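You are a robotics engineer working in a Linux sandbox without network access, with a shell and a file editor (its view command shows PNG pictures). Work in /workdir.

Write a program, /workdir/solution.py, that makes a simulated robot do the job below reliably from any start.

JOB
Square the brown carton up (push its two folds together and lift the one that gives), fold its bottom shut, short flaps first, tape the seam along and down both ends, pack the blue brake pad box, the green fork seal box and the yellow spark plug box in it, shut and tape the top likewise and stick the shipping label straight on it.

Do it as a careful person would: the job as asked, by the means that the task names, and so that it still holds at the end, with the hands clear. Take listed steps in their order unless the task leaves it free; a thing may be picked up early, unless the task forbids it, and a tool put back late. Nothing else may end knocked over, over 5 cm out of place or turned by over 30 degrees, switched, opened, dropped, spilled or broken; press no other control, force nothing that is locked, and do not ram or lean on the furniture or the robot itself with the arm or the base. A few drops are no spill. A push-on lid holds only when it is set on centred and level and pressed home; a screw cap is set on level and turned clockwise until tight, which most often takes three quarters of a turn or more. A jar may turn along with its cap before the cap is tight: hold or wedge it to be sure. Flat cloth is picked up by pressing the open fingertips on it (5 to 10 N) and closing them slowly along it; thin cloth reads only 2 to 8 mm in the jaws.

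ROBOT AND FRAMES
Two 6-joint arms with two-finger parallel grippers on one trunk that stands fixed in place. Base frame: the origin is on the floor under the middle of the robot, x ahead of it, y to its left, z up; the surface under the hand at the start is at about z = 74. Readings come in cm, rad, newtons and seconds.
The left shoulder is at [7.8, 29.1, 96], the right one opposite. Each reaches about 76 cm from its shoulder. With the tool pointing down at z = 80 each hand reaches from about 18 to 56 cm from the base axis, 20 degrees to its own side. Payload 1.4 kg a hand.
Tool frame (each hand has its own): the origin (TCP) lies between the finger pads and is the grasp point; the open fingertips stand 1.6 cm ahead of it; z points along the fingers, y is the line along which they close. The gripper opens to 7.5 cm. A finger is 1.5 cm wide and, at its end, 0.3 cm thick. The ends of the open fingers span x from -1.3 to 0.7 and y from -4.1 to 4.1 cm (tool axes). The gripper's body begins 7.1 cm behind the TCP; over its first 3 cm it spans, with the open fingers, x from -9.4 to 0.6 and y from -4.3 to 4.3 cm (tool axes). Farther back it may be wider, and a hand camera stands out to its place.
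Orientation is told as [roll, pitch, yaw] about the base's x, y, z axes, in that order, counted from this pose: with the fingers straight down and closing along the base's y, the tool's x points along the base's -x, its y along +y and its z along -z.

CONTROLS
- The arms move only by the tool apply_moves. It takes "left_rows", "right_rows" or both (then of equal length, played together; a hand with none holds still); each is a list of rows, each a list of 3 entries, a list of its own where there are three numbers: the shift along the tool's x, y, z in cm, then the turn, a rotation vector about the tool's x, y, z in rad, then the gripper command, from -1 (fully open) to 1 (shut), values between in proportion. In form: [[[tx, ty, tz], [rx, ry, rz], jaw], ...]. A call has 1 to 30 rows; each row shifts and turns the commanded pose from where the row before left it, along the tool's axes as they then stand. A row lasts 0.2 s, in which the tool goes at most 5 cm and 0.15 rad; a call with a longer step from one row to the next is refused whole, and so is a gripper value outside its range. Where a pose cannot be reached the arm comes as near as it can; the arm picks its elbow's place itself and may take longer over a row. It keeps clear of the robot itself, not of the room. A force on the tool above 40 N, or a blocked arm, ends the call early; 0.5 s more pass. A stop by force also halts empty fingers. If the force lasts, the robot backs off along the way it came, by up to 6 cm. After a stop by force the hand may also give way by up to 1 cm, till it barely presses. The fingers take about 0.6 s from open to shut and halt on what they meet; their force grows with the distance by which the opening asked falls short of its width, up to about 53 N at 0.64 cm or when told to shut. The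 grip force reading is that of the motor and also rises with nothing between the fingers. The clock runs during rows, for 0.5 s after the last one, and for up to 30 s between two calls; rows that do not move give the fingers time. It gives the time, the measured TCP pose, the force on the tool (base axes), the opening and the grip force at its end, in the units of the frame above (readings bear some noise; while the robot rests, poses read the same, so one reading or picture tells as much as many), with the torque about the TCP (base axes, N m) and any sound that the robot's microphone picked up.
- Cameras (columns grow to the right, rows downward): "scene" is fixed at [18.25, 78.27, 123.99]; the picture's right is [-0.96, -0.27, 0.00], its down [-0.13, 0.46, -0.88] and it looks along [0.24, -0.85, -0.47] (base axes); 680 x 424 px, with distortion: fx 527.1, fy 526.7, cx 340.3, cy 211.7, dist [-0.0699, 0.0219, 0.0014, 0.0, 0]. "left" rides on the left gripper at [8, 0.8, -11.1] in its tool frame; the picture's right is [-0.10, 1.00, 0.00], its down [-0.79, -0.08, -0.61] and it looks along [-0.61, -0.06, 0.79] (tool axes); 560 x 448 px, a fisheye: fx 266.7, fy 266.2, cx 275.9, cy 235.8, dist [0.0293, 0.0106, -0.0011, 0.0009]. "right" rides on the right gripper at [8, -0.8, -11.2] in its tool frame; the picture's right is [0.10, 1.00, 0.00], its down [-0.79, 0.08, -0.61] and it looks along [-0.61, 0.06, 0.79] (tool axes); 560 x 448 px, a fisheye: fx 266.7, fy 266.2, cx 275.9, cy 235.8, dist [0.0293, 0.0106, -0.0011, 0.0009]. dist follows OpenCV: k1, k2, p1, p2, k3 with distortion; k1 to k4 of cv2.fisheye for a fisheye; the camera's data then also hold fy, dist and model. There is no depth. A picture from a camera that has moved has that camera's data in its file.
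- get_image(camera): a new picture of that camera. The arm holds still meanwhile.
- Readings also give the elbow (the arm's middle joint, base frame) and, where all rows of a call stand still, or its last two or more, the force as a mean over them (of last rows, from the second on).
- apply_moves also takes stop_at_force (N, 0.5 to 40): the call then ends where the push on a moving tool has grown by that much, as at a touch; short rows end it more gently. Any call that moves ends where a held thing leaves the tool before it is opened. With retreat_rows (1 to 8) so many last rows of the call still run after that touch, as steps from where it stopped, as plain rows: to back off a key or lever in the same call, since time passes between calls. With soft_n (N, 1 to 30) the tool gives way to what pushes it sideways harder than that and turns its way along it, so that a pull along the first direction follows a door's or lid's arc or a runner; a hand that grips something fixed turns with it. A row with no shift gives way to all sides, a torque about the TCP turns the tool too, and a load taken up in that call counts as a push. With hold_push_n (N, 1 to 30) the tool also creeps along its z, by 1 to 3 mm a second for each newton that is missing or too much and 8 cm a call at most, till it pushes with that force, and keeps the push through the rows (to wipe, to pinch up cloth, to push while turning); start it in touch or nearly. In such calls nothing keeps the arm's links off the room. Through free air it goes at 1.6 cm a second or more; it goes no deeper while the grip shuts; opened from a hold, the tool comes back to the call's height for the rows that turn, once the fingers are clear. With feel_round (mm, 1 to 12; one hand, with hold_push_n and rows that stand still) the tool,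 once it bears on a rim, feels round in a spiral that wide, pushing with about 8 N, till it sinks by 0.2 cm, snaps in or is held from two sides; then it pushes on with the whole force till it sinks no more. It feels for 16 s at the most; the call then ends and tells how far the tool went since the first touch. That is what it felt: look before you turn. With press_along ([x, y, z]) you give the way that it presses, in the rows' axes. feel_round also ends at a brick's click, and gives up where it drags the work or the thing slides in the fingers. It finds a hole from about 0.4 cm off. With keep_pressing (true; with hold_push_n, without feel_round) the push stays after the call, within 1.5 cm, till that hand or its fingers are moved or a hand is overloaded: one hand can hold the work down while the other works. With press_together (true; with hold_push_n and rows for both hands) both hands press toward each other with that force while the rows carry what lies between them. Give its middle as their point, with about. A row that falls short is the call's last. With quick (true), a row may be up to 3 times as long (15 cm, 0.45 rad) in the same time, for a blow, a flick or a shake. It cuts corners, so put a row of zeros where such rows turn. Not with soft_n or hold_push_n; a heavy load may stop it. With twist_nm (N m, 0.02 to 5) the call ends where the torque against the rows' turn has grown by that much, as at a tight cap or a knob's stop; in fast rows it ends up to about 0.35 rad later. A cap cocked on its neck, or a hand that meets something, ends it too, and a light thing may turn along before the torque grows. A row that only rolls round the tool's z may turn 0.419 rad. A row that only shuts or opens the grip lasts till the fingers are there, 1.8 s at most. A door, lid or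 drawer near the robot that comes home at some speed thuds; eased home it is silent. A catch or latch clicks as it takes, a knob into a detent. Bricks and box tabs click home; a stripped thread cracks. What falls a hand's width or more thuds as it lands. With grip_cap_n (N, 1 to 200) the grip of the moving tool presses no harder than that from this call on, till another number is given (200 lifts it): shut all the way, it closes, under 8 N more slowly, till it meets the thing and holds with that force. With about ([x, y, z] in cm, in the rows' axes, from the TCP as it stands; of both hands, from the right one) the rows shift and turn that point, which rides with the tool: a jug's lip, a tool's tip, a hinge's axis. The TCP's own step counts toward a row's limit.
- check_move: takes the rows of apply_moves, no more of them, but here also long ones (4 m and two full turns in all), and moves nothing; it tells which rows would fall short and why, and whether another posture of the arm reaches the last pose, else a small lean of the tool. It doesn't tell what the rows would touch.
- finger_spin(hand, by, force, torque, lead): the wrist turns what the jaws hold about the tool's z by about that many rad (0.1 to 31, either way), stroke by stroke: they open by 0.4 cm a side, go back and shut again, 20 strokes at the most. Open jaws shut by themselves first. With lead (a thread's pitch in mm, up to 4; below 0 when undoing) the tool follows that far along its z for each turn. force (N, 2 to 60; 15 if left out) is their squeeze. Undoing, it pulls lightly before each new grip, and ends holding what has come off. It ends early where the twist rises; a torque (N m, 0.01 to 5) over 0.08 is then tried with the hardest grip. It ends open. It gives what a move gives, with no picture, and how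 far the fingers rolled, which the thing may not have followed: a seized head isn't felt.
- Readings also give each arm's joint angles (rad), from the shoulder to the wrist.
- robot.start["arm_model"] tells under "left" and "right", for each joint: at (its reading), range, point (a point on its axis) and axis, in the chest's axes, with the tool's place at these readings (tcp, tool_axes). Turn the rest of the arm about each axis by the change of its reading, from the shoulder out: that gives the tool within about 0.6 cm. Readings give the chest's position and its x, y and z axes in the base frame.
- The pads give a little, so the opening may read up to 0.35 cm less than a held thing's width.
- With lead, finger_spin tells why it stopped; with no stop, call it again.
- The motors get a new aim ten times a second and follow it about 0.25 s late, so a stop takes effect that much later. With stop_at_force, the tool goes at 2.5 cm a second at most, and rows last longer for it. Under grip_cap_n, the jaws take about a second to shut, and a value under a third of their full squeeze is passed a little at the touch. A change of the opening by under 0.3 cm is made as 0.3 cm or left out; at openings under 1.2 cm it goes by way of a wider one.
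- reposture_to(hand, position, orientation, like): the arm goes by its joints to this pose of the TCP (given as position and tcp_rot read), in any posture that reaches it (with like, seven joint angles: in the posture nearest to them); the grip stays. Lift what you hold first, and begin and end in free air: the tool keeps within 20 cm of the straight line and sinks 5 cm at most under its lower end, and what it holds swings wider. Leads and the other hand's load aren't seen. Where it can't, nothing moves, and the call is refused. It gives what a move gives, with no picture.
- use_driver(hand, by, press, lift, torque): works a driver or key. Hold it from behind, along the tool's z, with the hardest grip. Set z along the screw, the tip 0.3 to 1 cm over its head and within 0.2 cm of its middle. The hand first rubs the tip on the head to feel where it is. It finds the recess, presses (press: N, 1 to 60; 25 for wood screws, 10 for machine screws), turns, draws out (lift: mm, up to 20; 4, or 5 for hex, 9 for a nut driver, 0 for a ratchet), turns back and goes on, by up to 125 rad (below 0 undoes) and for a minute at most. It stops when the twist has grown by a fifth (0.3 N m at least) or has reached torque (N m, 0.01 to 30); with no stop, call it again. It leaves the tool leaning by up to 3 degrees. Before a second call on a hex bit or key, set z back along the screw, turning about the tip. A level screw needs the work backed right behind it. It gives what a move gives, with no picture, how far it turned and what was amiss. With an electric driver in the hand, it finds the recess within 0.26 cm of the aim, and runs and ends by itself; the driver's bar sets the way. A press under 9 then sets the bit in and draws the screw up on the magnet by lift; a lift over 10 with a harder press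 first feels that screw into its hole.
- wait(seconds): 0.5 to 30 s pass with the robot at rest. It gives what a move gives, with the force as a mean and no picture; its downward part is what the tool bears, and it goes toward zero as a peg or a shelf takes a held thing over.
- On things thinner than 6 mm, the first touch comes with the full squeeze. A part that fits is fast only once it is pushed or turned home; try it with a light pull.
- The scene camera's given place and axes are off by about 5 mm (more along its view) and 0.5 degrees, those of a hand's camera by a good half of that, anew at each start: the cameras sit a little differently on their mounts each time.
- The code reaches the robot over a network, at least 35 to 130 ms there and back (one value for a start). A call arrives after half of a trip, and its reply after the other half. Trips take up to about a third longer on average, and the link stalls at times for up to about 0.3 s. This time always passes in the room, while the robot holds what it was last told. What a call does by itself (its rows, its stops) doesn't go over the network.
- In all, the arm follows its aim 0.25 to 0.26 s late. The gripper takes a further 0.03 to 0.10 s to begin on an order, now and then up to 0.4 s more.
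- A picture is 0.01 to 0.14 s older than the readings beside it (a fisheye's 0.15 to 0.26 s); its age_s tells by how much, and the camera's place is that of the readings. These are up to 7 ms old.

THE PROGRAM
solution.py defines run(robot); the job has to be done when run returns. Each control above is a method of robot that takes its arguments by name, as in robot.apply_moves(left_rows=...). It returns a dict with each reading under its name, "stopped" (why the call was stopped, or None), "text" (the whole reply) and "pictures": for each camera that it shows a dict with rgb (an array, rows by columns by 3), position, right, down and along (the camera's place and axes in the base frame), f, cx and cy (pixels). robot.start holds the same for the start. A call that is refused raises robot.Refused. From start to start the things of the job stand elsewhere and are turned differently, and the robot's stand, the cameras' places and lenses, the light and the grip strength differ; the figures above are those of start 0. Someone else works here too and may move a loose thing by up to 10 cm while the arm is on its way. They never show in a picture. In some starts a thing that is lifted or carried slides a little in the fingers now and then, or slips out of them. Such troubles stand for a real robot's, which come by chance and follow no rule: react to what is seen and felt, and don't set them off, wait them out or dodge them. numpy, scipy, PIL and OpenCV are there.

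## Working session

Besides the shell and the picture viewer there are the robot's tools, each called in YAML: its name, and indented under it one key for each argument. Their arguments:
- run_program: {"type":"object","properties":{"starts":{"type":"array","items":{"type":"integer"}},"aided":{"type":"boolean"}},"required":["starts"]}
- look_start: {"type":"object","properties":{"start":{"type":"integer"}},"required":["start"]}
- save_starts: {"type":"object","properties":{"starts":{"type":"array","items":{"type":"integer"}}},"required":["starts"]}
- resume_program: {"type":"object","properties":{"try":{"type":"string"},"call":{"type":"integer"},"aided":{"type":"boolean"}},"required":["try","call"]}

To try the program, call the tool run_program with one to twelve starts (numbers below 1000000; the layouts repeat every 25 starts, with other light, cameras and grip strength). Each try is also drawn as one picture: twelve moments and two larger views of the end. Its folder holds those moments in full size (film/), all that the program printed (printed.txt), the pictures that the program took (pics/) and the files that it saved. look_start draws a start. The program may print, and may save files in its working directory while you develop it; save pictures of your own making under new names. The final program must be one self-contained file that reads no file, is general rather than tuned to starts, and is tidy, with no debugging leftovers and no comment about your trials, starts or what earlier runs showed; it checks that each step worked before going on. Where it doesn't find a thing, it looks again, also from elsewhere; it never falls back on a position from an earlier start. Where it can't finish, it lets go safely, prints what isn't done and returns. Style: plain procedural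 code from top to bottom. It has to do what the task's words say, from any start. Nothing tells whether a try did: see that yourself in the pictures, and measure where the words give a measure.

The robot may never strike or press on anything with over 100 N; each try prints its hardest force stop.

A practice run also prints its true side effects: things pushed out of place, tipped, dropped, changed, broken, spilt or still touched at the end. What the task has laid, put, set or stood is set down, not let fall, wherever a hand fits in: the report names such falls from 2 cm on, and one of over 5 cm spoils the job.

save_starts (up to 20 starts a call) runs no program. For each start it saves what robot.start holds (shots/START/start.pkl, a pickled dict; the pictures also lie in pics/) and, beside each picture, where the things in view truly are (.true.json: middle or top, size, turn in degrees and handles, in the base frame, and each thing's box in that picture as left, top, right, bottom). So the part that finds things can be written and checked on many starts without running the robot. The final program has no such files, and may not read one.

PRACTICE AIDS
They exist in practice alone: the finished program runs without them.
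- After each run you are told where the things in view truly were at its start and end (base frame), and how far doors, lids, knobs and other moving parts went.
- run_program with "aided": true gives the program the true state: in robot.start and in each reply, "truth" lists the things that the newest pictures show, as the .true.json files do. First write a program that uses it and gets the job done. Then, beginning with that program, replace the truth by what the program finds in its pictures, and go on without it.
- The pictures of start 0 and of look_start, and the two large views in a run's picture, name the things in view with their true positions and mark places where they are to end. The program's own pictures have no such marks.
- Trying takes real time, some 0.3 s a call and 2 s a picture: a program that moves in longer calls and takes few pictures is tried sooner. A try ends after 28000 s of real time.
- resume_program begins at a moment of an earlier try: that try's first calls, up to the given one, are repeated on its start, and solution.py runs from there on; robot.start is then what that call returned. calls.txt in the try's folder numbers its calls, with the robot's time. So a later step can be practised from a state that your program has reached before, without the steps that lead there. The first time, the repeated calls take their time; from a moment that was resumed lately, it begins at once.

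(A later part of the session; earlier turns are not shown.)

```bash
cd /workdir && cat src/c_plan.py src/e_carton.py
```

```text
# ---------------------------------------------------------------- planning

ROBOT = [block((-15, 13), (-40, 40), (60, 89)), block((-8, 5), (-5, 5), (89, 170))]
SHOULDER = {"left": block((3, 9), (27, 33), (89, 98)), "right": block((3, 9), (-33, -27), (89, 98))}
PARK = {"left": (vec(27, 36, 100), tool(15, 15)), "right": (vec(27, -44, 100), tool(-25, 15))}


def filled(parts, step):
    """Points all through convex sets of points."""
    points = np.vstack([np.linspace(a, b, int(norm(b - a) / 0.7) + 2) for part in parts for i, a in enumerate(part) for b in part[:i]])
    return points[np.unique(np.round(points / step), axis=0, return_index=True)[1]]


@functools.lru_cache(None)
def skin(gap):
    """Points all over the hand, in the tool's axes."""
    parts = hand_parts((np.zeros(3), np.eye(3)), gap)
    return np.vstack([filled(parts[:2], 1.3), filled(parts[2:], 2.0), *parts])


def figure(hand, goal, gap=None):
    """Points of the hand, its load and the arm; the thickness at each; the room wanted round each; the margin to the joints' limits."""
    q, margin = solve(hand, goal)
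    knees = skeleton(hand, q)
    own = np.vstack([skin(round(max(S.gap[hand], opening(hand) * bool(S.thing[hand])) if gap is None else gap, 1)), S.held[hand]])
    arm = np.vstack([np.linspace(a, b, n) for a, b, n in zip(knees, knees[1:], (9, 2, 9, 3, 2))])
    wanted = np.r_[np.clip((1.6 - own[:, 2]) / 7, 0.25, 1.5), np.full(len(arm), 2.0)]
    wanted[len(own) - len(S.held[hand]):len(own)] = 1.0
    return np.vstack([goal[0] + own @ goal[1].T, arm]), np.r_[np.zeros(len(own)), np.full(len(arm), 4.0)], wanted, margin


def other(hand):
    return HANDS[hand == "left"]


def surroundings(*but):
    return ROBOT + [b for name, blocks in S.room.items() if name not in but for b in blocks]


def ease(hand, goal, blocks, gap=None, beside=None, touching=False, passing=False):
    """How freely the arm stands at a pose: 1 or more is ample, below 0 it is out of reach or hits something.
    Where it is touching, the fingertips do not count; where it is only passing, the joints' limits do not."""
    points, thick, wanted, margin = figure(hand, goal, gap)
    if margin < 0.03:
        return (margin - 0.03) * 10 - 1
    keep = wanted > 0.25 if touching else wanted > 0
    points, thick, wanted = points[keep], thick[keep], wanted[keep]
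    near = [b for b in blocks if norm(b[0] - goal[0]) < norm(b[2]) + 45] or ROBOT
    free = min(((clearance(points, near) - thick) / wanted).min(), (margin - 0.03) / 0.22 + 9 * passing,
               (clearance(points[thick == 0], [SHOULDER[hand]]).min() - 3.5) / 2.5)
    if beside is not None:
        mine, theirs = ((np.arange(len(t)) % 2 == 0) | (t > 0) for t in (thick, beside[1]))
        gaps = cdist(points[mine], beside[0][theirs]) - 1.5 * (thick[mine, None] + beside[1][theirs])
        free = min(free, gaps.min() / 2.5)
    return free


def choose(judge, middle, spread, tries=400, dear=0.1):
    """The numbers near middle for which the worst of the eases that judge yields is best, and that ease."""
    middle, spread, rng = np.array(middle, float), np.array(spread, float), np.random.default_rng(0)
    best, worth, worst = middle, -np.inf, None
    for k in range(tries):
        noise = spread * rng.normal(size=middle.shape) * (k > 0)
        x = middle + noise if k < tries / 3 else best + noise * 0.08 ** (k / tries) * (rng.random(middle.shape) < 0.6)
        cost, low = dear * np.mean(((x - middle) / spread) ** 2), 1.0
        for value in judge(x) if low - cost > worth else ():
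            low = min(low, value)
            if low - cost <= worth:
                break
        if low - cost > worth:
            best, worth, worst = x, low - cost, low
    return best, worst


def decide(what, judge, middle, spread, least=-0.3):
    x, worst = choose(judge, middle, spread)
    log("decide", what, x, round(float(worst), 2))
    if worst < least:
        raise Trouble(f"there is no room to {what}")
    return x


def mate(hand):
    return figure(other(hand), S.aim[other(hand)])


def plan(what, hand, pose_at, keys, blocks_at, gap_at, seeds, spread):
    """Plan how a hand goes through pose_at(numbers, t), with numbers chosen at the keys of t, the first key first.
    The search begins at each of the seeds. Gives route(t)."""
    spread, blocks_at, beside = np.array(spread, float), functools.lru_cache(None)(blocks_at), mate(hand)
    free = lambda x, t: ease(hand, pose_at(x, t), blocks_at(t), gap_at(t), beside, touching=True)
    low, found = -np.inf, None
    for first in sorted((choose(lambda x: [free(x, keys[0])], seed, spread, 200) for seed in seeds), key=lambda f: -f[1]):
        chosen, worst = {}, 1.0
        for t in keys:
            near = min(chosen, key=lambda k: abs(k - t), default=t)
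            start = chosen.get(near, first[0])
            chosen[t], value = choose(lambda x: (free(*a) for a in ((x, t), ((x + start) / 2, (t + near) / 2))), start, spread / 1.5, 300)
            worst = min(worst, value)
        low, found = max((low, found), (worst, chosen), key=lambda f: f[0])
        if low > 0.7:
            break
    log("plan", what, round(float(low), 2), *[f"{t:.0f}:{found[t].round().astype(int).tolist()}" for t in sorted(found)])
    if low < -0.2:
        raise Trouble(f"there is no room to {what}")
    ts = sorted(found)
    return lambda t: pose_at(vec(*(np.interp(t, ts, column) for column in np.array([found[k] for k in ts]).T)), t)


def leaning(x):
    """Tool axes from a tilt about x, a tilt about y and a heading."""
    return turn((x[0], x[1], 0)) @ tool(x[2])


def outward(hand, place, pitch, *more, spins=(0, 90, -90)):
    """Seeds for leaning that point a hand away from its shoulder."""
    yaw = heading(place - (6, 30 * side_of(hand), 0))
    return [vec(pitch * sin(yaw), -pitch * cos(yaw), yaw + spin, *more) for spin in spins]


def travel(hand, goal, gap=None):
    """Go through free air to a pose, round whatever stands in the way."""
    blocks, beside = surroundings(), mate(hand)
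    gaps = {None, gap}
    q0, q1 = solve(hand, S.aim[hand])[0], solve(hand, goal)[0]
    free = lambda q: min(ease(hand, calibrated(hand, q, S.cal[hand]), blocks, g, beside, passing=True) for g in gaps)
    e0, e1 = free(q0), free(q1)
    if solve(hand, goal)[1] < 0.01:
        log("REACH", hand, q1, goal[0])
        raise Trouble(f"a place is out of the {hand} hand's reach")

    def clear(a, b):
        n = int(np.abs(b - a).max() / 0.06) + 2
        for t in sorted(np.arange(1, n) / n, key=lambda t: (t * 7.3) % 1):
            q = a + (b - a) * t
            if free(q) < min(1.2, e0 - 0.05 + 3 * np.abs(q - q0).max(), e1 - 0.05 + 3 * np.abs(q - q1).max()):
                return False
        return True

    rng, trees = np.random.default_rng(0), ([[q0]], [[q1]])
    way = [q0, q1] if clear(q0, q1) else None
    for k in range(1500 * (way is None)):
        mine, theirs = trees[k % 2], trees[1 - k % 2]
        branch = mine[rng.integers(len(mine))]
        q = branch[-1] + rng.normal(size=6) * vec(0.2, 0.3, 0.25, 0.3, 0.3, 0.5) * rng.uniform(0.3, 1.6)
        if np.all((q > LIMITS[:, 0] + 0.1) & (q < LIMITS[:, 1] - 0.1)) and q[2] > CRANK + 0.3 and free(q) > 1.2 and clear(branch[-1], q):
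            mine.append(branch + [q])
            near = min(theirs, key=lambda b: norm(b[-1] - q))
            if clear(q, near[-1]):
                way = (mine[-1] + near[::-1])[::1 - 2 * (k % 2)]
                break
    if way is None:
        raise Trouble(f"the {hand} hand finds no free way")
    i = 1
    while i < len(way) - 1:
        i += 1 if not clear(way[i - 1], way[i + 1]) else 0 * len(way.pop(i))
    path = [calibrated(hand, q, S.cal[hand]) for a, b in zip(way, way[1:])
            for q in np.linspace(a, b, int(np.abs(b - a).max() / 0.075) + 3)[1:]]
    play({hand: path + [goal]}, gap=None if gap is None else {hand: gap})


def make_room(hand, *goals):
    """Park the other hand if it is in the way of these poses."""
    if min(ease(hand, goal, ROBOT, OPEN, mate(hand)) - ease(hand, goal, ROBOT, OPEN) for goal in goals) < -0.01:
        travel(other(hand), PARK[other(hand)])


def approach(hand, goal, gap=None, point=TIP):
    """Travel to a pose and come to rest there, ready to push with a point of the tool."""
    travel(hand, goal, gap)
    S.push[hand] = (np.zeros(3), point)
    settle(hand)


def let_go():
    """Stop pushing, open the hands that carry nothing, and draw both back a little."""
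    for hand in sorted(HANDS, key=opening, reverse=True):
        try:
            p, R = pose(hand)
            move(n=4, push={hand: np.zeros(3)}, gap={} if S.thing[hand] else {hand: min(OPEN, opening(hand) + 2)}, **{hand: (p, R)})
            ways = [(p + far * unit(way), R) for far in (5, 2.5) for way in (-R[:, 2], EZ - R[:, 2], EZ, EZ - EX)]
            move(v=1, **{hand: max(ways, key=lambda goal: min(0.3, ease(hand, goal, surroundings("carton"), None, mate(hand), passing=True)))})
        except Trouble:
            pass


def attempt(step, *args, tries=4):
    """Do a step; where it goes wrong, let go and begin it afresh."""
    for left in reversed(range(tries)):
        try:
            log("==", step.__name__, *[a for a in args if np.ndim(a) == 0] if not any(isinstance(a, tuple) for a in args) else "")
            return step(*args)
        except Trouble as trouble:
            log("TROUBLE", trouble)
            let_go()
            if not left:
                raise


def foremost(normal, R, gap=0.0):
    """The point of the fingertips that first meets a face (tool axes)."""
    corners = TIP + np.array([(x, y * (gap / 2 + 0.3), 0) for x in (-0.8, 0.8) for y in (-1, 1)])
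    heights = corners @ R.T @ normal
    weights = np.exp((heights.min() - heights) / 0.15)
    return weights @ corners / weights.sum()


def fingertips(place, normal, R, gap=0.0):
    """The pose in which the fingertips touch a face at a place."""
    return at(place, R, foremost(normal, R, gap))


# ---------------------------------------------------------------- squaring the carton and turning it over

FAR, LEFT, NEAR, RIGHT = range(4)
STAND = (np.zeros(3), np.column_stack([EZ, EY, -EX]))
TOP = 5.3
STRAIGHT, SHUT = (0, 0, 0, 0), (90, 90, 90, 90)


def world(goal):
    """A pose given from the carton's middle, with z up and y toward its left end, in the robot's frame."""
    G = rot(EZ, heading(S.place[1][:, 1]) - 90)
    return S.place[0] + G @ goal[0], G @ goal[1]


def way(*direction):
    return world((np.zeros(3), np.eye(3)))[1] @ vec(*direction)


def square_up():
    """Push the two folds together, lift the right one as it gives, and bend the walls on past square so that they stay so."""
    survey(squares=range(2, 136, 12))
    if 74 < S.shape[0] < 106:
        return
    start = max(2.0, S.shape[0])
    lean = lambda: WIDE * vec(0, -cos(S.shape[0]), sin(S.shape[0]))
    base = lambda: (S.place[0] - S.place[1] @ lean() / 2 - BOARD * EZ, S.place[1])
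    on = lambda point, R, tip: at(within(base(), *point), base()[1] @ R, tip)
    fixed = surroundings("carton", "table")

    near = np.interp(norm(within(base(), 0, -26, 0)[:2] - (6, -30)), (45, 50), (2.5, 4))

    def left_pose(x, y=11.2, up=0.0):
        R = tool(0, x[0], 0, -x[1])
        low = (TIP + (0.8, 0.3, 0), TIP + (-0.8, 0.3, 0), TIP + (0.8, -0.3, 0))
        return on((-near, y, up - min((R @ (p - low[2]))[2] for p in low)), R, low[2])

    def right_pose(x, angle, out=0.0, up=0.0):
        return on((-near, -11.1 - out - WIDE * cos(angle), 0.45 + up + WIDE * sin(angle)), tool(0, x[0], 0, 30), vec(0.6, 0.95, 1.6))

    def nest_pose(x, angle, r=15.2, slid=0.0):
        Q = rot(EX, min(x[1], 90 - angle / 2))
        ridge = vec(2 - near, -11 - slid - r * cos(angle), 0.5 + r * sin(angle))
        return on(ridge - Q @ EZ * (0.1 + 1.5 / math.tan(rad(angle / 2))), Q @ tool(0, x[0]), vec(0.6, 0, 1.6))

    slid_to = lambda slid, angle: lying(*within(base(), 0, -slid, 0)[:2], heading(base()[1][:, 0]), angle)
    room = lambda slid: clearance(filled([corners(b) for b in panels(slid_to(slid, 135), 135)[3:6]], 1.5), fixed).min()
    slid = next((d for d in range(12) if room(d) > 1.8), 12)
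    free = lambda hand, gap, *goals: (ease(hand, goal, fixed, gap, touching=True) for goal in goals)
    xl = decide("hold the left fold", lambda x: free("left", 0, left_pose(x, 12), left_pose(x, 12, 5)), (15, 30), (15, 5))
    xs = decide("slide the carton", lambda x: free("left", 0, left_pose(x, 11 - slid, 1.8), left_pose(x, 11 - slid, 5)), xl, (15, 10))
    xr = decide("lift the right fold", lambda x: free("right", 1.3, right_pose(x, 2), right_pose(x, 2, 1, 3), right_pose(x, 62)), (8,), (10,))
    nest = functools.partial(nest_pose, decide("bend the walls", lambda x: free("right", 3, nest_pose(x, 68), nest_pose(x, 72, 15.2, slid), nest_pose(x, 80, 19, slid)), (28, 50), (10, 4)))
    make_room("left", left_pose(xl, 12, 5))
    approach("left", left_pose(xl, 12, 4), 0)
    approach("right", right_pose(xr, start, 1, 3), 1.3)
    confirm()
    move(v=1, left=left_pose(xl, 12, 1.5), right=right_pose(xr, start, 1, 1.5))
    settle(*HANDS)
    down = 2.5 * (start < 5)
    pushes = lambda left, right: dict(left=base()[1] @ left, right=base()[1] @ right)
    move(v=0.4, left=left_pose(xl, 12), right=right_pose(xr, start, 0.9), push=pushes((0, 0, -4), (0, 0, -down)))
    move(v=0.3, left=left_pose(xl), right=right_pose(xr, start), push=pushes((0, -5, -4), (0, 5, -down))); th('in')
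    if start < 8:
        move(n=4, left=left_pose(xl), right=right_pose(xr, start + 0.8), push=pushes((0, -14, -5), (0, 14, 0.4))); th('F')
        move(n=5, left=left_pose(xl), right=right_pose(xr, 8), push=pushes((0, -20, -5), (0, 20, 0.6))); th('a8')
    before = max(8, start)
    for angle, force in ((18, 18), (32, 13), (48, 9), (62, 6)):
        if angle > before:
            f = force * unit(vec(0, LONG + WIDE * cos(angle), -WIDE * sin(angle))) - 0.5 * EZ
            play(dict(left=[left_pose(xl)], right=[right_pose(xr, a) for a in np.linspace(before, angle, 7)[1:]]), pushes((0, -f[1], -5), f)); th('a%d' % angle)
            before = angle
            if miss("right") @ base()[1][:, 1] > 3.5 or abs(miss("left")[1]) > 2.5:
                raise Trouble("a finger slipped off the carton's fold")
    move(n=8, right=nest(68), gap=dict(right=3), push=dict(right=base()[1] @ (0, 2, -3))); th('nest')
    move(n=4, left=left_pose(xl, 11.0, 1.8), right=nest(72), push=pushes((0, -2, 0), (0, 0, -4))); th('up')
    if slid:
        shares = np.linspace(0, 1, slid + 3)
        play(dict(left=[left_pose(xl + t * (xs - xl), 11 - t * slid, 1.8) for t in shares], right=[nest(72, slid=t * slid) for t in shares]),
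             pushes((0, -4.5, 0), (0, 0.5, -4))); th('slid')

    def sweep(a, b, force):
        f = force * vec(0, cos(b), -sin(b)) + 1.5 * vec(0, sin(b), cos(b))
        play(dict(right=[nest(t, slid=slid) for t in np.linspace(a, b, int((b - a) / 3) + 2)[1:]]), dict(right=base()[1] @ f)); th('a%d' % b, ['right'])

    sweep(72, 78, 8)
    move(n=3, left=left_pose(xs, 14 - slid, 5), push=dict(left=np.zeros(3)))
    S.room["carton"] = panels(slid_to(slid, 90), 90)
    travel("left", PARK["left"])
    sweep(78, 95, 8)
    sweep(95, 118, 7)
    angle = 118
    while angle < 138 and where("right", vec(0, 0, 1.0))[2] > TABLE + 11.6:
        sweep(angle, angle + 4, 6)
        angle += 4
    rest(8); th('held')
    play(dict(right=[nest(t, 15.2 + 0.06 * (angle - t), slid) for t in np.linspace(angle, 80, 18)]), dict(right=np.zeros(3)))
    move(v=2, right=nest(80, 19, slid)); th('free')
    note_carton(slid_to(slid, 86), (86, STRAIGHT, STRAIGHT))
    survey(squares=range(2, 136, 12))
    if not 74 < S.shape[0] < 106:
        raise Trouble("the carton does not stay square")


def free_place(x, y, yaw, deep):
    """x, y and heading of the carton at a place or to its right, clear of the tray and the feeder."""
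    things = S.room["tray"] + S.room["feeder"]
    room = lambda y: clearance(filled([corners((vec(x, y, TABLE), rot(EZ, yaw), vec(11.4, deep / 2, 1)))], 1.5), things).min()
    return vec(x, next((y - d for d in range(14) if room(y - d) > 2.5), y - 14), yaw)


def stood(spot, tipped=0):
    """The carton's pose at x, y and heading, tipped by an angle about its length, away from the robot."""
    along = S.place[1][:, 1]
    return resting((vec(*spot[:2], 0), rot(EZ, spot[2] - heading(along)) @ rot(along, tipped) @ S.place[1]), S.shape)


def shift_carton(end, force=8.0):
    """Clamp the carton's end walls between the hands and take it to another pose.
    It is clamped over its middle as it is to stand, so that its own weight turns it the same way as the hands do."""
    shape, up = S.shape, end[1].T @ EZ
    blocks = panels((np.zeros(3), np.eye(3)), *shape)
    middle = np.average([c for c, _, _ in blocks], axis=0, weights=[s[0] * s[1] for _, _, s in blocks])
    pivot = np.clip(middle + up * 5, -vec(3.6, 0, 5), vec(3.6, 0, 5)) * (1, 0, 1)
    turns = abs(S.place[1][2] @ up) < 0.7

    n = max(4, steps(S.place, end, 1.2, 4.5))
    share = np.r_[0, np.linspace(0, 1, n + 1), 1]
    stages = lambda: [S.place] + [shifted(resting(between(S.place, end, t), shape), EZ) for t in share[1:-1]] + [end]
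    places = stages()
    normal = lambda hand, k: places[k][1][:, 1] * side_of(hand)

    def pose_at(hand, x, k, off=0.0):
        s, out = side_of(hand), normal(hand, k)
        R = tool(heading(s * out) - 90, x[0] + (x[1] - x[0]) * share[k], x[2], -s * x[3])
        return fingertips(within(places[k], *pivot) + out * (LONG / 2 + BOARD + off - pivot[2] / math.tan(rad(shape[0])) * s), out, R, OPEN)

    routes, fixed = {}, surroundings("carton")
    for hand in HANDS:
        def judge(x):
            yield (x[0] - x[1]) / 60 if turns else 2 - abs(x[0] - x[1]) / 8
            for k, off in ((-1, 3), (0, 3), (-1, 0), (0, 0), (n // 2, 0), (n // 4, 0), (-n // 4, 0)):
                yield ease(hand, pose_at(hand, x, k, off), fixed + panels(places[k], *shape), OPEN, touching=True)
        routes[hand] = functools.partial(pose_at, hand, decide("clamp the carton", judge, (70, -10, 0, 25) if turns else (35, 35, 0, 25), (15, 20, 15, 10)))
    force = min(norm(bearable(h, routes[h](k), -force * normal(h, k))) for h in HANDS for k in (0, -1))
    squeeze = lambda k, f: {h: -f * normal(h, k) + 0.5 * EZ * (k not in (0, -1)) for h in HANDS}
    make_room("left", routes["left"](0, 3))
    for hand in HANDS:
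        approach(hand, routes[hand](0, 3), OPEN, foremost(normal(hand, 0), routes[hand](0)[1], OPEN))
    confirm()
    places = stages()
    move(v=1, **{h: routes[h](0, 0.6) for h in HANDS})
    settle(*HANDS)
    move(v=0.3, n=4, **{h: routes[h](0) for h in HANDS}, push=squeeze(0, force), lenient=2); th('clamp'); log('force', force)
    play({h: line(routes[h](0), routes[h](1), 2) + [routes[h](k) for k in range(2, n // 2 + 2)] for h in HANDS}, squeeze(n // 2 + 1, force), lenient=2); th('half')
    note_carton(end, shape)
    play({h: [routes[h](k) for k in range(n // 2 + 2, n + 2)] for h in HANDS}, squeeze(-2, force), lenient=2); th('turned')
    move(v=0.3, **{h: routes[h](-1) for h in HANDS}, push=squeeze(-1, force), lenient=2); th('down')
    move(n=4, **{h: routes[h](-1, 0.4) for h in HANDS}, push=squeeze(-1, 0))
    move(v=1, **{h: routes[h](-1, 3) for h in HANDS}); th('free')


def tip_over(wanted):
    """Give the carton a quarter turn, which leaves its x pointing as wanted: up (1), down (-1) or level (0)."""
    if abs(S.place[1][2, 0] - wanted) > 0.5:
        before = S.place
        try:
            survey()
            shift_carton(stood(S.spot["turning"], 90))
            survey()
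        except Trouble:
            let_go()
            if S.place is not before and abs(S.place[1][2, 0] - wanted) < 0.5:
                note_carton(resting((S.place[0], rot(S.place[1][:, 1], -90) @ S.place[1]), S.shape), S.shape)
            raise


def stand_up():
    """Turn the lying carton onto the end that points away from the robot; from then on its x points up."""
    attempt(tip_over, -1)
    note_carton((S.place[0], S.place[1] @ rot(EY, 180)), (180 - S.shape[0], S.shape[2], S.shape[1]))


def to_work(loose=()):
    """Look at the standing carton, and take it to its place for work if it is not there."""
    survey(loose)
    work = S.spot["work"]
    if norm(S.place[0][:2] - work[:2]) > 3 or abs(wrap(heading(S.place[1][:, 1]) - work[2])) > 9:
        shift_carton(stood(work))
        survey(loose)
```

```bash
cd /workdir && cat src/d_find.py src/h_pack.py src/y_run.py src/z_dev.py dev/p1.py go.sh lg.sh
```

```text
# ---------------------------------------------------------------- finding the gun, the boxes and the label

# The gun's axes: origin in its roller, x from the handle to the nose, y toward the roll, z along the roller.
GUN = [block((-15.7, -5.1), (0.6, 11.1), (-2.9, 2.9)), block((-6, 1.2), (-1.2, 3.5), (-2.9, 2.9)), block((-29.4, -15), (1.9, 4.5), (-1.6, 1.6))]
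HUB = vec(-10.4, 5.85, 2.4)
GUN_RED = [block((-29.3, -16.7), (2.15, 4.25), (-1.35, 1.35))] + [(HUB, rot(EZ, a), vec(3.7, 0.72, 0.05)) for a in np.arange(0, 180, 22.5)]
BOXES = {"blue": (133, vec(9.5, 5.0, 2.8)), "green": (-151, vec(7.5, 5.6, 2.6)), "yellow": (-85, vec(9.0, 2.6, 2.6))}
TRAY_FLOOR, LABEL_HIGH, LABEL = TABLE + 0.4, TABLE + 7.5, vec(11.4, 7.6)


def refine(cams, fields, blocks, x, z, reaches=(12, 8, 5, 3, 3), step=0.8, hiding=()):
    """x, y and heading of a thing that stands level, and the best share of its outline that a picture shows there."""
    x, shares = fit(lambda x: (carried(upright(*x, z), blocks), cams), x, vec(*x), (1.5, 1.5, 8), fields, reaches, step, hiding)
    return x, shares.max()


def around(x, y, reach):
    return x - reach, x + reach, y - reach, y + reach


def find_gun(cams, zone):
    """x, y and heading of the gun on the bench, or None."""
    fields = [hued(cam, RED, 17) for cam in cams]
    (x, y, yaw), score = best_rectangle(plan_view(cams, fields, TABLE + 3.8, zone), (13, 3), range(0, 180, 5), 1.5)
    both = [vec(*within(upright(x, y, a, 0), 22.8, -3.2, 0)[:2], a) for a in (yaw, yaw - 180)]
    hub = lambda x: within(upright(*x, TABLE + 2.9), *HUB) + 2 * np.vstack([np.eye(3), -np.eye(3)]) * (1, 1, 0)
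    x = max(both, key=lambda x: sum(sample(field, project(cam, hub(x))).sum() for cam, field in zip(cams, fields)))
    x, share = refine(cams, fields, GUN_RED, x, TABLE + 2.9, (20, 12, 8, 5, 3, 3))
    log("gun", x, round(float(score), 2), round(float(share), 2))
    return x if share > 0.45 else None


def find_tray(cams, zone):
    """The block that the tray and the boxes in it take up."""
    X, Y, value, seen = plan_view(cams, [hued(cam, ORANGE, 12) for cam in cams], TABLE + 1.2, zone)
    count, parts, stats, _ = cv2.connectedComponentsWithStats(np.uint8(seen & (value > 0.5)))
    if count < 2 or stats[1:, 4].max() < 300:
        return None
    part = parts == 1 + stats[1:, 4].argmax()
    (x, y), size, yaw = cv2.minAreaRect(np.float32(np.column_stack([X[part], Y[part]])))
    log("tray", vec(x, y, yaw), vec(*size))
    return vec(x, y, TABLE + 0.7), rot(EZ, yaw), vec(size[0] / 2 + 0.25, size[1] / 2 + 0.25, 0.7)


def find_box(cams, name, zone, floor=TRAY_FLOOR):
    """x, y and heading of a box, or None. Its top is coloured but for a white band along one side."""
    hue, size = BOXES[name]
    own = [cv2.morphologyEx(hued(cam, hue, 14 if name == "yellow" else 25), cv2.MORPH_CLOSE, np.ones((5, 5))) for cam in cams]
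    x, score = best_rectangle(plan_view(cams, own, floor + size[2], zone, 0.25), size[:2] * (1, 0.7), range(0, 180, 5), 0.8)
    fields = [np.maximum(mine, np.clip(1 - hued(cam, ORANGE, 25) - bench(cam), 0, 1)) for cam, mine in zip(cams, own)]
    x, share = refine(cams, fields, [(np.zeros(3), np.eye(3), size / 2)], x, floor + size[2] / 2, step=0.5)
    log(name, x, round(float(score), 2), round(float(share), 2))
    return x if share > 0.3 and score > 0.35 else None


def brightness(cam):
    """Each pixel's brightness beside the bench's."""
    light = cam["rgb"][..., 1].astype(np.float32)
    return light / np.percentile(light[(norm(cam["tint"], axis=2) < 0.15) & (cam["free"] > 0) & (light > 90)], 75)


def bench(cam):
    """1 where the picture is grey and no brighter than the bench."""
    light = brightness(cam)
    return np.float32(np.clip((0.25 - norm(cam["tint"], axis=2)) / 0.1, 0, 1) * np.clip(np.minimum((1.1 - light) / 0.05, (light - 0.5) / 0.2), 0, 1))


def whiteness(cam):
    light = cv2.morphologyEx(np.float32(brightness(cam) * (norm(cam["tint"], axis=2) < 0.25)), cv2.MORPH_CLOSE, np.ones((5, 5)))
    return np.clip((light - 0.5) / 0.6, 0, 1)


def find_label(cams, zone):
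    """x, y and heading of the label on its dark feeder (away from the end that overhangs), or None."""
    dark = [np.float32(np.clip((0.75 - brightness(cam)) / 0.12, 0, 1) * (norm(cam["tint"], axis=2) < 0.45)) for cam in cams]
    X, Y, value, seen = plan_view(cams, dark, LABEL_HIGH, zone)
    light = plan_view(cams, [whiteness(cam) for cam in cams], LABEL_HIGH, zone)[2]
    u, v = np.mgrid[-20:21, -20:21] * 0.5
    best = (-np.inf,)
    for yaw in range(-60, 61, 4):
        a, b = u * cos(yaw) + v * sin(yaw), np.abs(v * cos(yaw) - u * sin(yaw))
        inside, rim = (np.abs(a) < 5.2) & (b < 3.3), (a > -2.8) & (a < 7.8) & (b < 5.6) & ((a > 6.2) | (b > 4.3))
        score = np.minimum(*(cv2.filter2D(np.float32(f * seen), -1, np.float32(k / k.sum()), borderType=cv2.BORDER_CONSTANT) for f, k in ((light, inside), (value, rim))))
        k = np.unravel_index(score.argmax(), score.shape)
        best = max(best, (score[k], X[k], Y[k], yaw))
    x, share = refine(cams, [whiteness(cam) for cam in cams], [(np.zeros(3), np.eye(3), vec(*LABEL, 0.02) / 2)], best[1:], LABEL_HIGH, (8, 5, 3, 3), 0.5)
    log("label", x, round(float(best[0]), 2), round(float(share), 2))
    return x if share > 0.45 and best[0] > 0.5 else None


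# ---------------------------------------------------------------- finding the carton

def cardboard(cam):
    """1 where the picture shows the carton or tape."""
    a, b = cv2.GaussianBlur(cam["tint"], (0, 0), 1.0).transpose(2, 0, 1)
    hue, strength = np.degrees(np.arctan2(b, a)), np.hypot(a, b)
    ends = np.minimum(hue + 74, np.interp(strength, (0.45, 0.6), (-36, -46)) - hue)
    return np.float32(np.clip(ends / 8 + 0.5, 0, 1) * np.clip((strength - 0.1) / 0.2, 0, 1))


def note_carton(place, shape):
    S.place, S.shape, S.room["carton"] = place, shape, panels(place, *shape)


def with_flaps(shape, angles):
    return shape[0], shape[1], tuple(angles.get(k, a) for k, a in enumerate(shape[2]))


def find_carton(cams, place, shape, loose=(), squares=()):
    """The carton's pose and shape near the expected ones, and how well they fit (1: wholly).
    The upper flaps named in loose may stand at other angles, and the corner at any of the angles in squares."""
    fields, hiding = [cardboard(cam) for cam in cams], [b for name in ("feeder", "gun") for b in S.room.get(name, [])]

    def model(x):
        now = with_flaps((x[3], *shape[1:]), dict(zip(loose, x[4:])))
        return resting((place[0] + (x[0], x[1], 0), rot(EZ, x[2]) @ place[1]), now), now

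    views = []
    for cam, field in zip(cams, fields):
        v, u = np.nonzero(cam["free"][::9, ::9] > 0.5)
        dirs = rays(cam, 9.0 * np.column_stack([u, v]))
        keep = np.isfinite(depth(cam["position"], dirs, [(place[0], np.eye(3), vec(30, 34, 16))])) | (norm(cam["position"] - place[0]) < 45)
        keep &= np.isinf(depth(cam["position"], dirs, hiding))
        views.append((cam["position"], dirs[keep], 2 * field[9 * v, 9 * u][keep] - 1, min(1.0, 100 / max(1, np.sum(field[9 * v, 9 * u][keep])))))

    def covered(x):
        now = model(x)
        return [(values[np.isfinite(depth(origin, dirs, panels(now[0], *now[1])))], w) for origin, dirs, values, w in views]

    x = prior = vec(0, 0, 0, shape[0], *(shape[2][k] for k in loose))
    worth = lambda x: sum(values.sum() * w for values, w in covered(x)) - 0.15 * norm(x[:3] / (1, 1, 3))
    for size in (4, 2, 1):
        for i, offsets in ((3, np.array(squares) - x[3]), (1, size * np.arange(-3, 4)), (0, size * np.arange(-3, 4)), (2, 2.5 * size * np.arange(-3, 4))):
            x = max([x] + [x + d * np.eye(len(x))[i] for d in offsets], key=worth)

    def build(x):
        now, errors = model(x[:len(prior)]), x[len(prior):].reshape(-1, 3)
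        return panels(now[0], *now[1]), [dict(cam, position=cam["position"] + e) for cam, e in zip(cams, errors)]

    start = np.r_[x, np.zeros(3 * len(cams))]
    spread = np.r_[1, 1, 3, 1.5, np.full(len(loose), 6), np.repeat([0.15 if cam["name"] == "scene" else 0.05 for cam in cams], 3)]
    x, shares = fit(build, start, start, spread, fields, (18, 12, 7, 4, 3, 3), hiding=hiding)
    x = x[:len(prior)]
    inside = [np.mean(values > 0) for values, _ in covered(x) if len(values) > 15]
    log("carton", x, shares, np.array(inside), *dev_carton(*model(x)))
    return *model(x), min(np.sort(shares)[-2:].mean() / 0.7, (np.mean(inside or [0]) - 0.6) / 0.3, 1.0)


def survey(loose=(), squares=()):
    """Look at the carton with the scene's camera and with each free hand, from elsewhere if need be."""
    free = [hand for hand in HANDS if not S.thing[hand]]
    for back, high, turned in ((26, 22, 0), (30, 28, 20), (22, 30, -15)):
        for hand in free:
            travel(hand, vantage(hand, corners(*S.room["carton"]), back, high, turned * side_of(hand)), OPEN)
        stay(*HANDS, n=1)
        place, shape, quality = find_carton([look(name) for name in S.cal], S.place, S.shape, loose, squares)
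        if quality > 0.6:
            return note_carton(place, shape)
    raise Trouble("the carton was not found")


def confirm(limit=1.0):
    """Look at the carton from where the hands are, and give up the step if it is not where it was."""
    place, shape, quality = find_carton([look(name) for name in S.cal], S.place, S.shape)
    moved = norm(place[0] - S.place[0]) + 0.15 * norm(turn_of(place[1] @ S.place[1].T))
    if quality > 0.6:
        note_carton(place, shape)
        if moved > limit:
            raise Trouble("the carton has moved")


# ---------------------------------------------------------------- packing

def note_label(x):
    S.spot["label"], S.room["feeder"] = x, carried(upright(*x, 0), [block((-3.5, 8.6), (-6, 6), (TABLE, LABEL_HIGH))])


def note_box(name, x, floor):
    size = BOXES[name][1]
    S.spot[name], S.room[name] = x, [(*upright(*x, floor + size[2] / 2), size / 2)]


def seek_supplies(x, y):
    """Find the tray and the label's feeder round a place."""
    tray = label = None
    for how in ((14, 32, 20), (10, 34, 50), (18, 30, -10)):
        cams = [watch("left", corners(block((x - 16, x + 20), (y - 14, y + 14), (TABLE, TABLE + 4))), *how)]
        tray = tray or find_tray(cams, around(x, y, 30))
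        label = find_label(cams, around(x + 12, y, 26)) if label is None else label
        if tray is not None and label is not None:
            S.room["tray"], S.room["boxes"] = [tray], [(tray[0] + EZ, tray[1], tray[2] + (-1.5, -1.5, 1))]
            return note_label(label)
    raise Trouble("the tray and the label were not both found")


# ---------------------------------------------------------------- the job

def get_ready():
    """Calibrate, find the things, and choose places for the carton and the gun."""
    flat = calibrate()
    x, y = flat[:2]
    note_carton(lying(*flat, 2), (2, STRAIGHT, STRAIGHT))
    S.room["table"] = [block((x - 20, 120), (-130, 80), (60, TABLE))]
    S.room["leaflet"] = [block((x + 23, 120), (y - 35, y + 30), (TABLE, TABLE + 24))]
    S.room["unseen"] = [block((x - 20, 120), (-130, 80), (TABLE, TABLE + 8))]
    attempt(seek_supplies, x - 2, y + 30)
    attempt(seek_gun, x + 3, y - 39)
    del S.room["unseen"]
    S.spot["work"], S.spot["turning"] = free_place(max(46, x - 5), -23, 125, 18), free_place(max(44, x - 7), -18, 92, 25)
    S.spot["home"], S.spot["rest"] = S.spot["gun"], gun_rest(flat)


# ---- development helpers
import pickle, base64
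np.set_printoptions(precision=2, suppress=True, linewidth=190)


def log(*a):
    with open('log.txt', 'a') as f:
        print(*a, file=f)


class Counter:
    def __init__(s, robot, n=0):
        s.r, s.n, s.start, s.Refused = robot, n, robot.start, robot.Refused
    def __getattr__(s, k):
        f = getattr(s.r, k)
        def g(*a, **kw):
            s.n += 1
            return f(*a, **kw)
        return g


def trail(h):
    return '%.1f/%.0f' % (norm(S.cmd[h][0] - reading(h)[0]), norm(turn_of(S.cmd[h][1].T @ reading(h)[1])))


def log_reply():
    t = [l for l in S.last['text'].split('\n') if not re.match(r'(left_|right_|time|chest|truth|left joints allow|right joints allow)', l) and l.strip()]
    t = [l for l in t if not l.startswith('stops so far')]
    if t or S.last['stopped']:
        log('   !!', getattr(S.robot, 'n', ''), [trail(h) for h in HANDS], ' | '.join(t)[:220])


def truth(reply=None):
    return {t["name"].replace('brown carton ', ''): t for t in (reply or S.last).get("truth", [])}


def th(tag, hands=HANDS, point=TIP):
    T = truth()
    c = T.get('brown carton') or dict(centre=0, yaw=0, tilt=0)
    ab = lambda k: ''.join(w[0] for w in k.split())[:2]
    log(f'{tag:7s}#{getattr(S.robot, "n", "")}', c['centre'], c['yaw'], c['tilt'], ' '.join(f"{ab(k)}={t['now']:.0f}" for k, t in sorted(T.items(), key=lambda k: k[0].split()[::-1]) if 'now' in t and abs(t['now']) > 0.6 and k not in ('back wall',) and not (k == 'right wall' and 'left wall' in T)),
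        *[f"{h[0].upper()}{where(h, point).round(1)} e{(where(h, point) - S.aim[h][0] - S.aim[h][1] @ point).round(1)} F{np.round(S.last[h + '_contact_force']).astype(int)} g{opening(h):.1f} d{trail(h)}" for h in hands])
    return (T.get('left wall') or T.get('right wall') or {}).get('now')


def checkpoint(name, **extra):
    st = {k: v for k, v in vars(S).items() if not k.startswith('__') and k not in ('robot', 'last')}
    pickle.dump((S.robot.n, st, extra), open(f'ck_{name}.pkl', 'wb'))
    log('checkpoint', name, 'call', S.robot.n)


def restore(robot):
    n, st, extra = pickle.loads(base64.b64decode(CHECKPOINT))
    for k, v in st.items():
        setattr(S, k, v)
    S.robot, S.last = Counter(robot, n), robot.start
    return extra


def shot(name, tag):
    cam = look(name)
    pickle.dump({k: v for k, v in cam.items() if k not in ('tint',)} | {'free': cam['free'].astype(np.uint8), 'hand': {h: pose(h) for h in HANDS}, 'white': S.white.get(name), 'truth': truth()}, open(f'p_{tag}.pkl', 'wb'))
    cv2.imwrite(f'p_{tag}.png', cam['rgb'][:, :, ::-1])
    return cam


def keep(cam, tag):
    pickle.dump({k: v for k, v in cam.items() if k not in ('tint',)} | {'free': cam['free'].astype(np.uint8), 'hand': {h: pose(h) for h in HANDS}, 'white': S.white.get(cam['name']), 'truth': truth(), 'cal': dict(S.cal)}, open(f'p_{tag}.pkl', 'wb'))
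    cv2.imwrite(f'p_{tag}.png', cam['rgb'][:, :, ::-1])


def dev_carton(place, shape):
    T = truth(); B = panels(place, *shape)
    walls = np.array([t['centre'] for k, t in T.items() if re.fullmatch(r'\w+ wall|brown carton', k)])
    if not len(walls): return ()
    mine = np.array([b[0] for b in B[::3]]); d = cdist(walls, mine)
    return 'err', (mine[d.argmin(1)] - walls).mean(0), 'spread %.2f' % np.std(mine[d.argmin(1)] - walls, axis=0).max(), 'sq', (T.get('left wall') or T.get('right wall') or {}).get('now')


_look = look
def look(name):
    cam = _look(name)
    meta = {k: v for k, v in cam.items() if k not in ('tint', 'rgb', 'free')} | dict(
        free=np.packbits(cam['free'] > 0.5), png=cv2.imencode('.png', cam['rgb'], [cv2.IMWRITE_PNG_COMPRESSION, 1])[1], white=S.white.get(name), truth=truth(), hand={h: pose(h) for h in HANDS}, n=getattr(S.robot, 'n', 0),
        state={k: getattr(S, k) for k in ('cal', 'room', 'spot', 'place', 'shape', 'thing', 'grip')}, gaps={h: opening(h) for h in HANDS})
    with open('cams.pkl', 'ab') as f:
        pickle.dump(meta, f)
    return cam

def stages():
    def ready():
        get_ready(); log('spots', *[f'{k} {S.spot[k].round()}' for k in ('work', 'turning', 'home', 'rest')])
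        attempt(move_gun, S.spot["rest"])
    return dict(ready=ready, square=lambda: attempt(square_up, tries=2), stand=stand_up, folded=lambda: fold_flaps(152), taped=lambda: attempt(tape, tries=1))


def run(robot):
    todo = stages(); names = list(todo)
    if 'CHECKPOINT' in globals():
        restore(robot); names = names[names.index(FROM) + 1:]
    else:
        begin(Counter(robot))
    for name in names:
        try:
            todo[name]()
        except Trouble as t:
            log('FAILED', name, t); print('FAILED', name, t); return
        checkpoint(name)
        if name == globals().get('STOP'): return
#!/bin/bash
# go.sh [run/ck_name.pkl | -] [stop] [extra dev files]
ck=$1; stop=$2; shift 2
if [ "$ck" = "-" ]; then ./mk.sh dev/p1.py "$@"; else f=$(ls runs/${ck%%:*}*/ck_${ck##*:}.pkl | head -1); ./mk.sh -c $f dev/p1.py "$@"; echo "FROM = '${ck##*:}'" >> solution.py; dirname $f; fi
echo "STOP = '$stop'" >> solution.py
#!/bin/bash
# lg.sh run [from-pattern] [lines]
f=$(ls -d runs/$1* | head -1)/log.txt
if [ -n "$2" ]; then sed -n "/$2/,\$p" $f; else cat $f; fi | sed 's/  */ /g; s/\[ /[/g; s/ \]/]/g' | cut -c1-${W:-190} | head -${3:-70}
```

```bash
cd /workdir && cat src/f_flaps.py; W=200 ./lg.sh 078 | tail -40
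```

```text
# ---------------------------------------------------------------- folding the flaps

def hinge(flap):
    """The middle of an upper flap's hinge, and the direction into the carton there."""
    c, A, s = panels(STAND, *S.shape)[3 * flap]
    return c + s[0] * EZ, A[:, 2]


def carton_with(angles):
    return panels(S.place, *with_flaps(S.shape, angles))


def note_flaps(angles):
    note_carton(S.place, with_flaps(S.shape, angles))


def hold_carton(hand):
    """Pinch the upright near flap from above, toward the hand's own end. Gives the pose to leave by."""
    along = side_of(hand) * EY
    blocks = surroundings("carton") + [b for i, b in enumerate(S.room["carton"]) if i != 3 * NEAR + 2]
    pose_at = lambda x, up=0.0: world((hinge(NEAR)[0] + (FLAP - 1.5 + up) * EZ + x[1] * along, tool(-90, x[0])))

    def judge(x):
        yield (9.5 - x[1]) / 2
        yield (x[1] - 4) / 2
        for up in (0, 4):
            yield ease(hand, pose_at(x, up), blocks, 3.0, touching=True)

    x = decide("hold the carton", judge, (30 * side_of(hand), 7), (25, 2))
    make_room(hand, pose_at(x), pose_at(x, 4))
    approach(hand, pose_at(x, 4), 3.0)
    confirm()
    move(v=1, **{hand: pose_at(x)})
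    settle(hand)
    if not shut(hand, 25, 0.12, 0.8):
        raise Trouble("the near flap is not between the fingers")
    stay(hand, push={hand: -3 * EZ}); th('pinch')
    return pose_at(x, 4)


def release(hand, leave):
    stay(hand, push={hand: np.zeros(3)})
    stay(hand, gap={hand: 3.0})
    move(v=1, **{hand: leave})


def off_middle(angle):
    """How far toward the held near wall a short flap is pushed at least, lest the carton be pushed askew and jam it."""
    return np.interp(angle, (30, 50, 100), (5.6, 4.8, -5))


def push_over(hand, flap, route, *angles):
    """Push a short flap through the angles while the other hand holds the carton against it."""
    for a, b in itertools.pairwise(angles):
        level = 2.8 * way(*hinge(flap)[1]) * cos(b)
        play({hand: [route(t) for t in np.linspace(a, b, int((b - a) / 4) + 2)[1:]], other(hand): [S.aim[other(hand)]]},
             {hand: level - 2.8 * EZ * sin(b), other(hand): -level - 3 * EZ}); th('a%d' % b)
        if norm(miss(hand)) > 2.5:
            raise Trouble("a short flap does not give")


def crimp(flap, limit, held):
    """With the right hand astride a short flap's hinge, take the flap down into the carton and pinch it toward its wall,
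    so that it springs back to about level. While the carton is held, the flap is first pushed over from upright."""
    left = np.sign(hinge(flap)[1][1])
    gap = lambda angle: np.interp(angle, (90, 123, 135, 152), (7.2, 6.4, 3.8, 2.1))

    def pose_at(x, angle):
        middle, inward = hinge(flap)
        r = np.interp(angle, (50, 90, 123, 135, 152), (6, 5.2, 5.7, 4.5, 3.6))
        aside = np.clip(x[2], off_middle(angle) if held else -5, 5.6)
        lean = np.clip(x[1], np.interp(angle, (60, 123), (-15, 5)), 20)
        tip = middle + r * sin(angle) * inward + r * cos(angle) * EZ - aside * EX
        return world(at(tip, tool(heading(left * inward) - np.interp(angle, (30, 70), (102, 90)), x[0], 0, left * lean), TIP + left * gap(angle) / 2 * EY))

    if not held:
        travel("left", PARK["left"])
    fixed = surroundings("carton")
    route = plan("fold a short flap", "right", pose_at, (limit, 123, 90) + (65, 40, -15) * held, lambda a: fixed + carton_with({flap: max(a, 0)}), gap,
                 [(5, 12, 2)], (12, 8, 2.5))
    approach("right", route(-15) if held else shifted(route(90), 4 * EZ), gap(0), TIP + left * 3 * EY)
    if held:
        push_over("right", flap, route, -15, 0, 12, 30, 60, 90)
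    else:
        confirm()
        move(v=0.6, right=route(90), push=dict(right=-2.3 * EZ)); th('a90')
    for angle in (106, 123, 135, limit):
        move(v=0.6, n=4, right=route(angle), gap=dict(right=gap(angle)), push=dict(right=-2.3 * EZ), lenient=2); th('k%d' % angle)
        if norm(miss("right")) > 2.2:
            raise Trouble("a short flap does not give")
    rest(10)
    move(n=5, right=route(123), gap=dict(right=gap(123)), push=dict(right=np.zeros(3)), lenient=2)
    move(v=1, right=route(90), gap=dict(right=gap(90)), lenient=2)
    move(v=1, right=shifted(route(90), 4 * EZ)); th('free')
    note_flaps({flap: 92})


def fold_right_flap(limit):
    to_work()
    leave = hold_carton("left")
    crimp(RIGHT, limit, True)
    release("left", leave)


def push_left_flap(limit=128):
    """The left hand pushes the left flap well over, so that it stays low enough to be crimped."""
    to_work()
    leave = hold_carton("right")

    def pose_at(x, angle):
        middle, inward = hinge(LEFT)
        out, r = EZ * sin(angle) - inward * cos(angle), np.interp(angle, (30, 70, 120), (6.3, 6.5, 5.5))
        place = middle + r * (inward * sin(angle) + EZ * cos(angle)) + out * BOARD / 2 - np.clip(x[3], max(off_middle(angle), -3), 5.6) * EX
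        return world(fingertips(place, out, tool(x[0] - 90, x[1] + np.interp(angle, (0, 60, 128), (82, 55, 38)), x[2])))

    fixed = surroundings("carton")
    route = plan("fold a short flap", "left", pose_at, (limit, 100, 70, 50, 30, -15), lambda a: fixed + carton_with({LEFT: max(a, 0)}), lambda a: 0,
                 [(0, 0, 0, 0), (0, 0, 70, 0), (0, 0, -70, 0)], (12, 8, 35, 2))
    approach("left", route(-15), 0)
    push_over("left", LEFT, route, -15, 0, 12, 30, 60, 90, limit)
    rest(10)
    play(dict(left=[route(t) for t in np.linspace(limit, 45, 14)[1:]]), dict(left=np.zeros(3))); th('free')
    note_flaps({LEFT: 75})
    travel("left", PARK["left"])
    release("right", leave)


def crimp_left_flap(limit):
    to_work()
    crimp(LEFT, limit, False)


def crease(flap, limit=84):
    """Pinch a long flap's left end and turn it about its hinge, bearing down on the carton meanwhile."""
    to_work((FAR, NEAR))
    start = S.shape[2][flap]
    if start > 36:
        return

    def pose_at(x, angle, back=0.0):
        middle, inward = hinge(flap)
        return world(swung(at(middle + x[1] * EY + x[2] * EZ, tool(-90, x[0]), back * EZ), middle, np.cross(EZ, inward), angle))

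    fixed, blocks = surroundings("carton"), S.room["carton"]

    def judge(x):
        yield (10.3 - x[1]) * 2
        yield (6.2 - x[2]) * 2
        yield (x[2] - 4) * 2
        for angle, back in ((limit, 0), (60, 0), (start, 4.5), (start, 0), (40, 0), (50, 4.5)):
            near = fixed + [blocks[3 * (2 - flap) + 2]] + (blocks[::3] if angle < 70 else [])
            yield 2 * ease("left", pose_at(x, angle, back), near, 3.0 if back else 0.3, touching=True)

    x = decide("crease a long flap", judge, (75, 9.3, 5.5), (12, 0.7, 0.5), -0.6)
    make_room("left", pose_at(x, start), pose_at(x, limit))
    approach("left", pose_at(x, start, 4.5), 3.5)
    confirm()
    move(v=1, left=pose_at(x, start))
    settle("left")
    if not shut("left", 200, 0.1, 0.8):
        raise Trouble("a long flap is not between the fingers")
    p, R = S.aim["left"]
    S.push["left"] = (np.zeros(3), R.T @ (world((hinge(flap)[0] + x[1] * EY, R))[0] - p))
    stay("left", push=dict(left=-6 * EZ)); th('pinch', ['left'])
    for a, b in itertools.pairwise(np.linspace(start, limit, 4)):
        play(dict(left=[pose_at(x, t) for t in np.linspace(a, b, 8)[1:]])); th('a%d' % b, ['left'])
    rest(8)
    play(dict(left=[pose_at(x, t) for t in np.linspace(limit, 52, 8)[1:]]), dict(left=np.zeros(3)))
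    stay("left", gap=dict(left=2.5))
    move(v=1, left=pose_at(x, 52, 4.5)); th('free', ['left'])
    note_flaps({flap: 48})
    survey(loose=(FAR, NEAR))
    if S.shape[2][flap] < 36:
        raise Trouble("a long flap has sprung back")


def fold_flaps(limit):
    attempt(fold_right_flap, limit)
    attempt(push_left_flap)
    attempt(crimp_left_flap, limit)
    attempt(crease, NEAR)
    attempt(crease, FAR)
== tape
carton [0. 0.06 0.06 91.36 48.63 45.8] [0.92 0.58 0.93] [0.97 0.93 0.98] err [-0.07 -0.46 0.] spread 0.01 sq 88.5
gun [55.4 -56.76 28.75] 0.71 0.82
gun again [-0.21 0.18 0.51] 0.8048780487804879
gun #372 [40.4, -25.4, 86.6] -55.0 90 bb=47 fb=48 lb=94 rb=93 ft=1 lw=88 R[37. -63.5 78.5] e[0.1 -0.3 0.2] F[1 -1 -5] g2.2 d3.5/5
decide press the flaps shut [46.34] 1.0
carton [-0.09 0.12 -0.02 90.86] [0.96 0.58 0.91] [0.99 0.84 0.96] err [-0.16 -0.35 0.] spread 0.04 sq 88.5
p2 #383 [40.4, -25.4, 86.6] -55.0 90 bb=71 fb=71 lb=94 rb=93 ft=1 lw=88 L[43.6 -17.5 94.] e[-0.1 -0.1 0.6] F[2 -2 7] g6.2 d5.1/9
p3 #384 [40.4, -25.4, 86.6] -55.0 90 bb=83 fb=83 lb=94 rb=93 ft=1 lw=88 L[43.7 -17.7 93.1] e[0.1 -0.4 1.2] F[0 0 9] g4.5 d8.7/14
force [-0. -0. -7.87]
grip [-0.41 -0.23] [0.72]
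roll (-13.3, -6.2, 0) [0.19 0.48 0.16] [3. -4. -1.] [-0.17 -0.42 1.23] [40.4, -25.4, 86.6] 8.8/14
 !! 389 ['8.3/14', '3.3/8'] heard: rip, rip
roll (-13.1, -1.2, 0) [-0.54 0.71 -0.] [-3. 5. -7.] [-0.14 -0.6 0.54] [39.7, -24.3, 86.6] 8.3/14
end #389 [39.7, -24.3, 86.6] -53.0 90 bb=90 fb=90 lb=94 rb=93 ft=1 lw=88 L[43.9 -17.9 92.4] e[0.2 -0.6 0.5] F[-1 0 9] g4.5 d8.3/14
roll (-10.2, 1.8499999999999999, 0) [-0. 0.35 0.11] [2. -4. -2.] [-0.15 -0.61 0.55] [39.7, -24.3, 86.6] 8.3/14
roll (-2.5, 1.15, 0) [-1.38 -5.94 -2.11] [3. -6. -2.] [-0.17 -0.61 0.54] [37.5, -22.1, 86.6] 8.3/14
TROUBLE the tape does not take on the seam
FAILED taped the tape does not take on the seam
```

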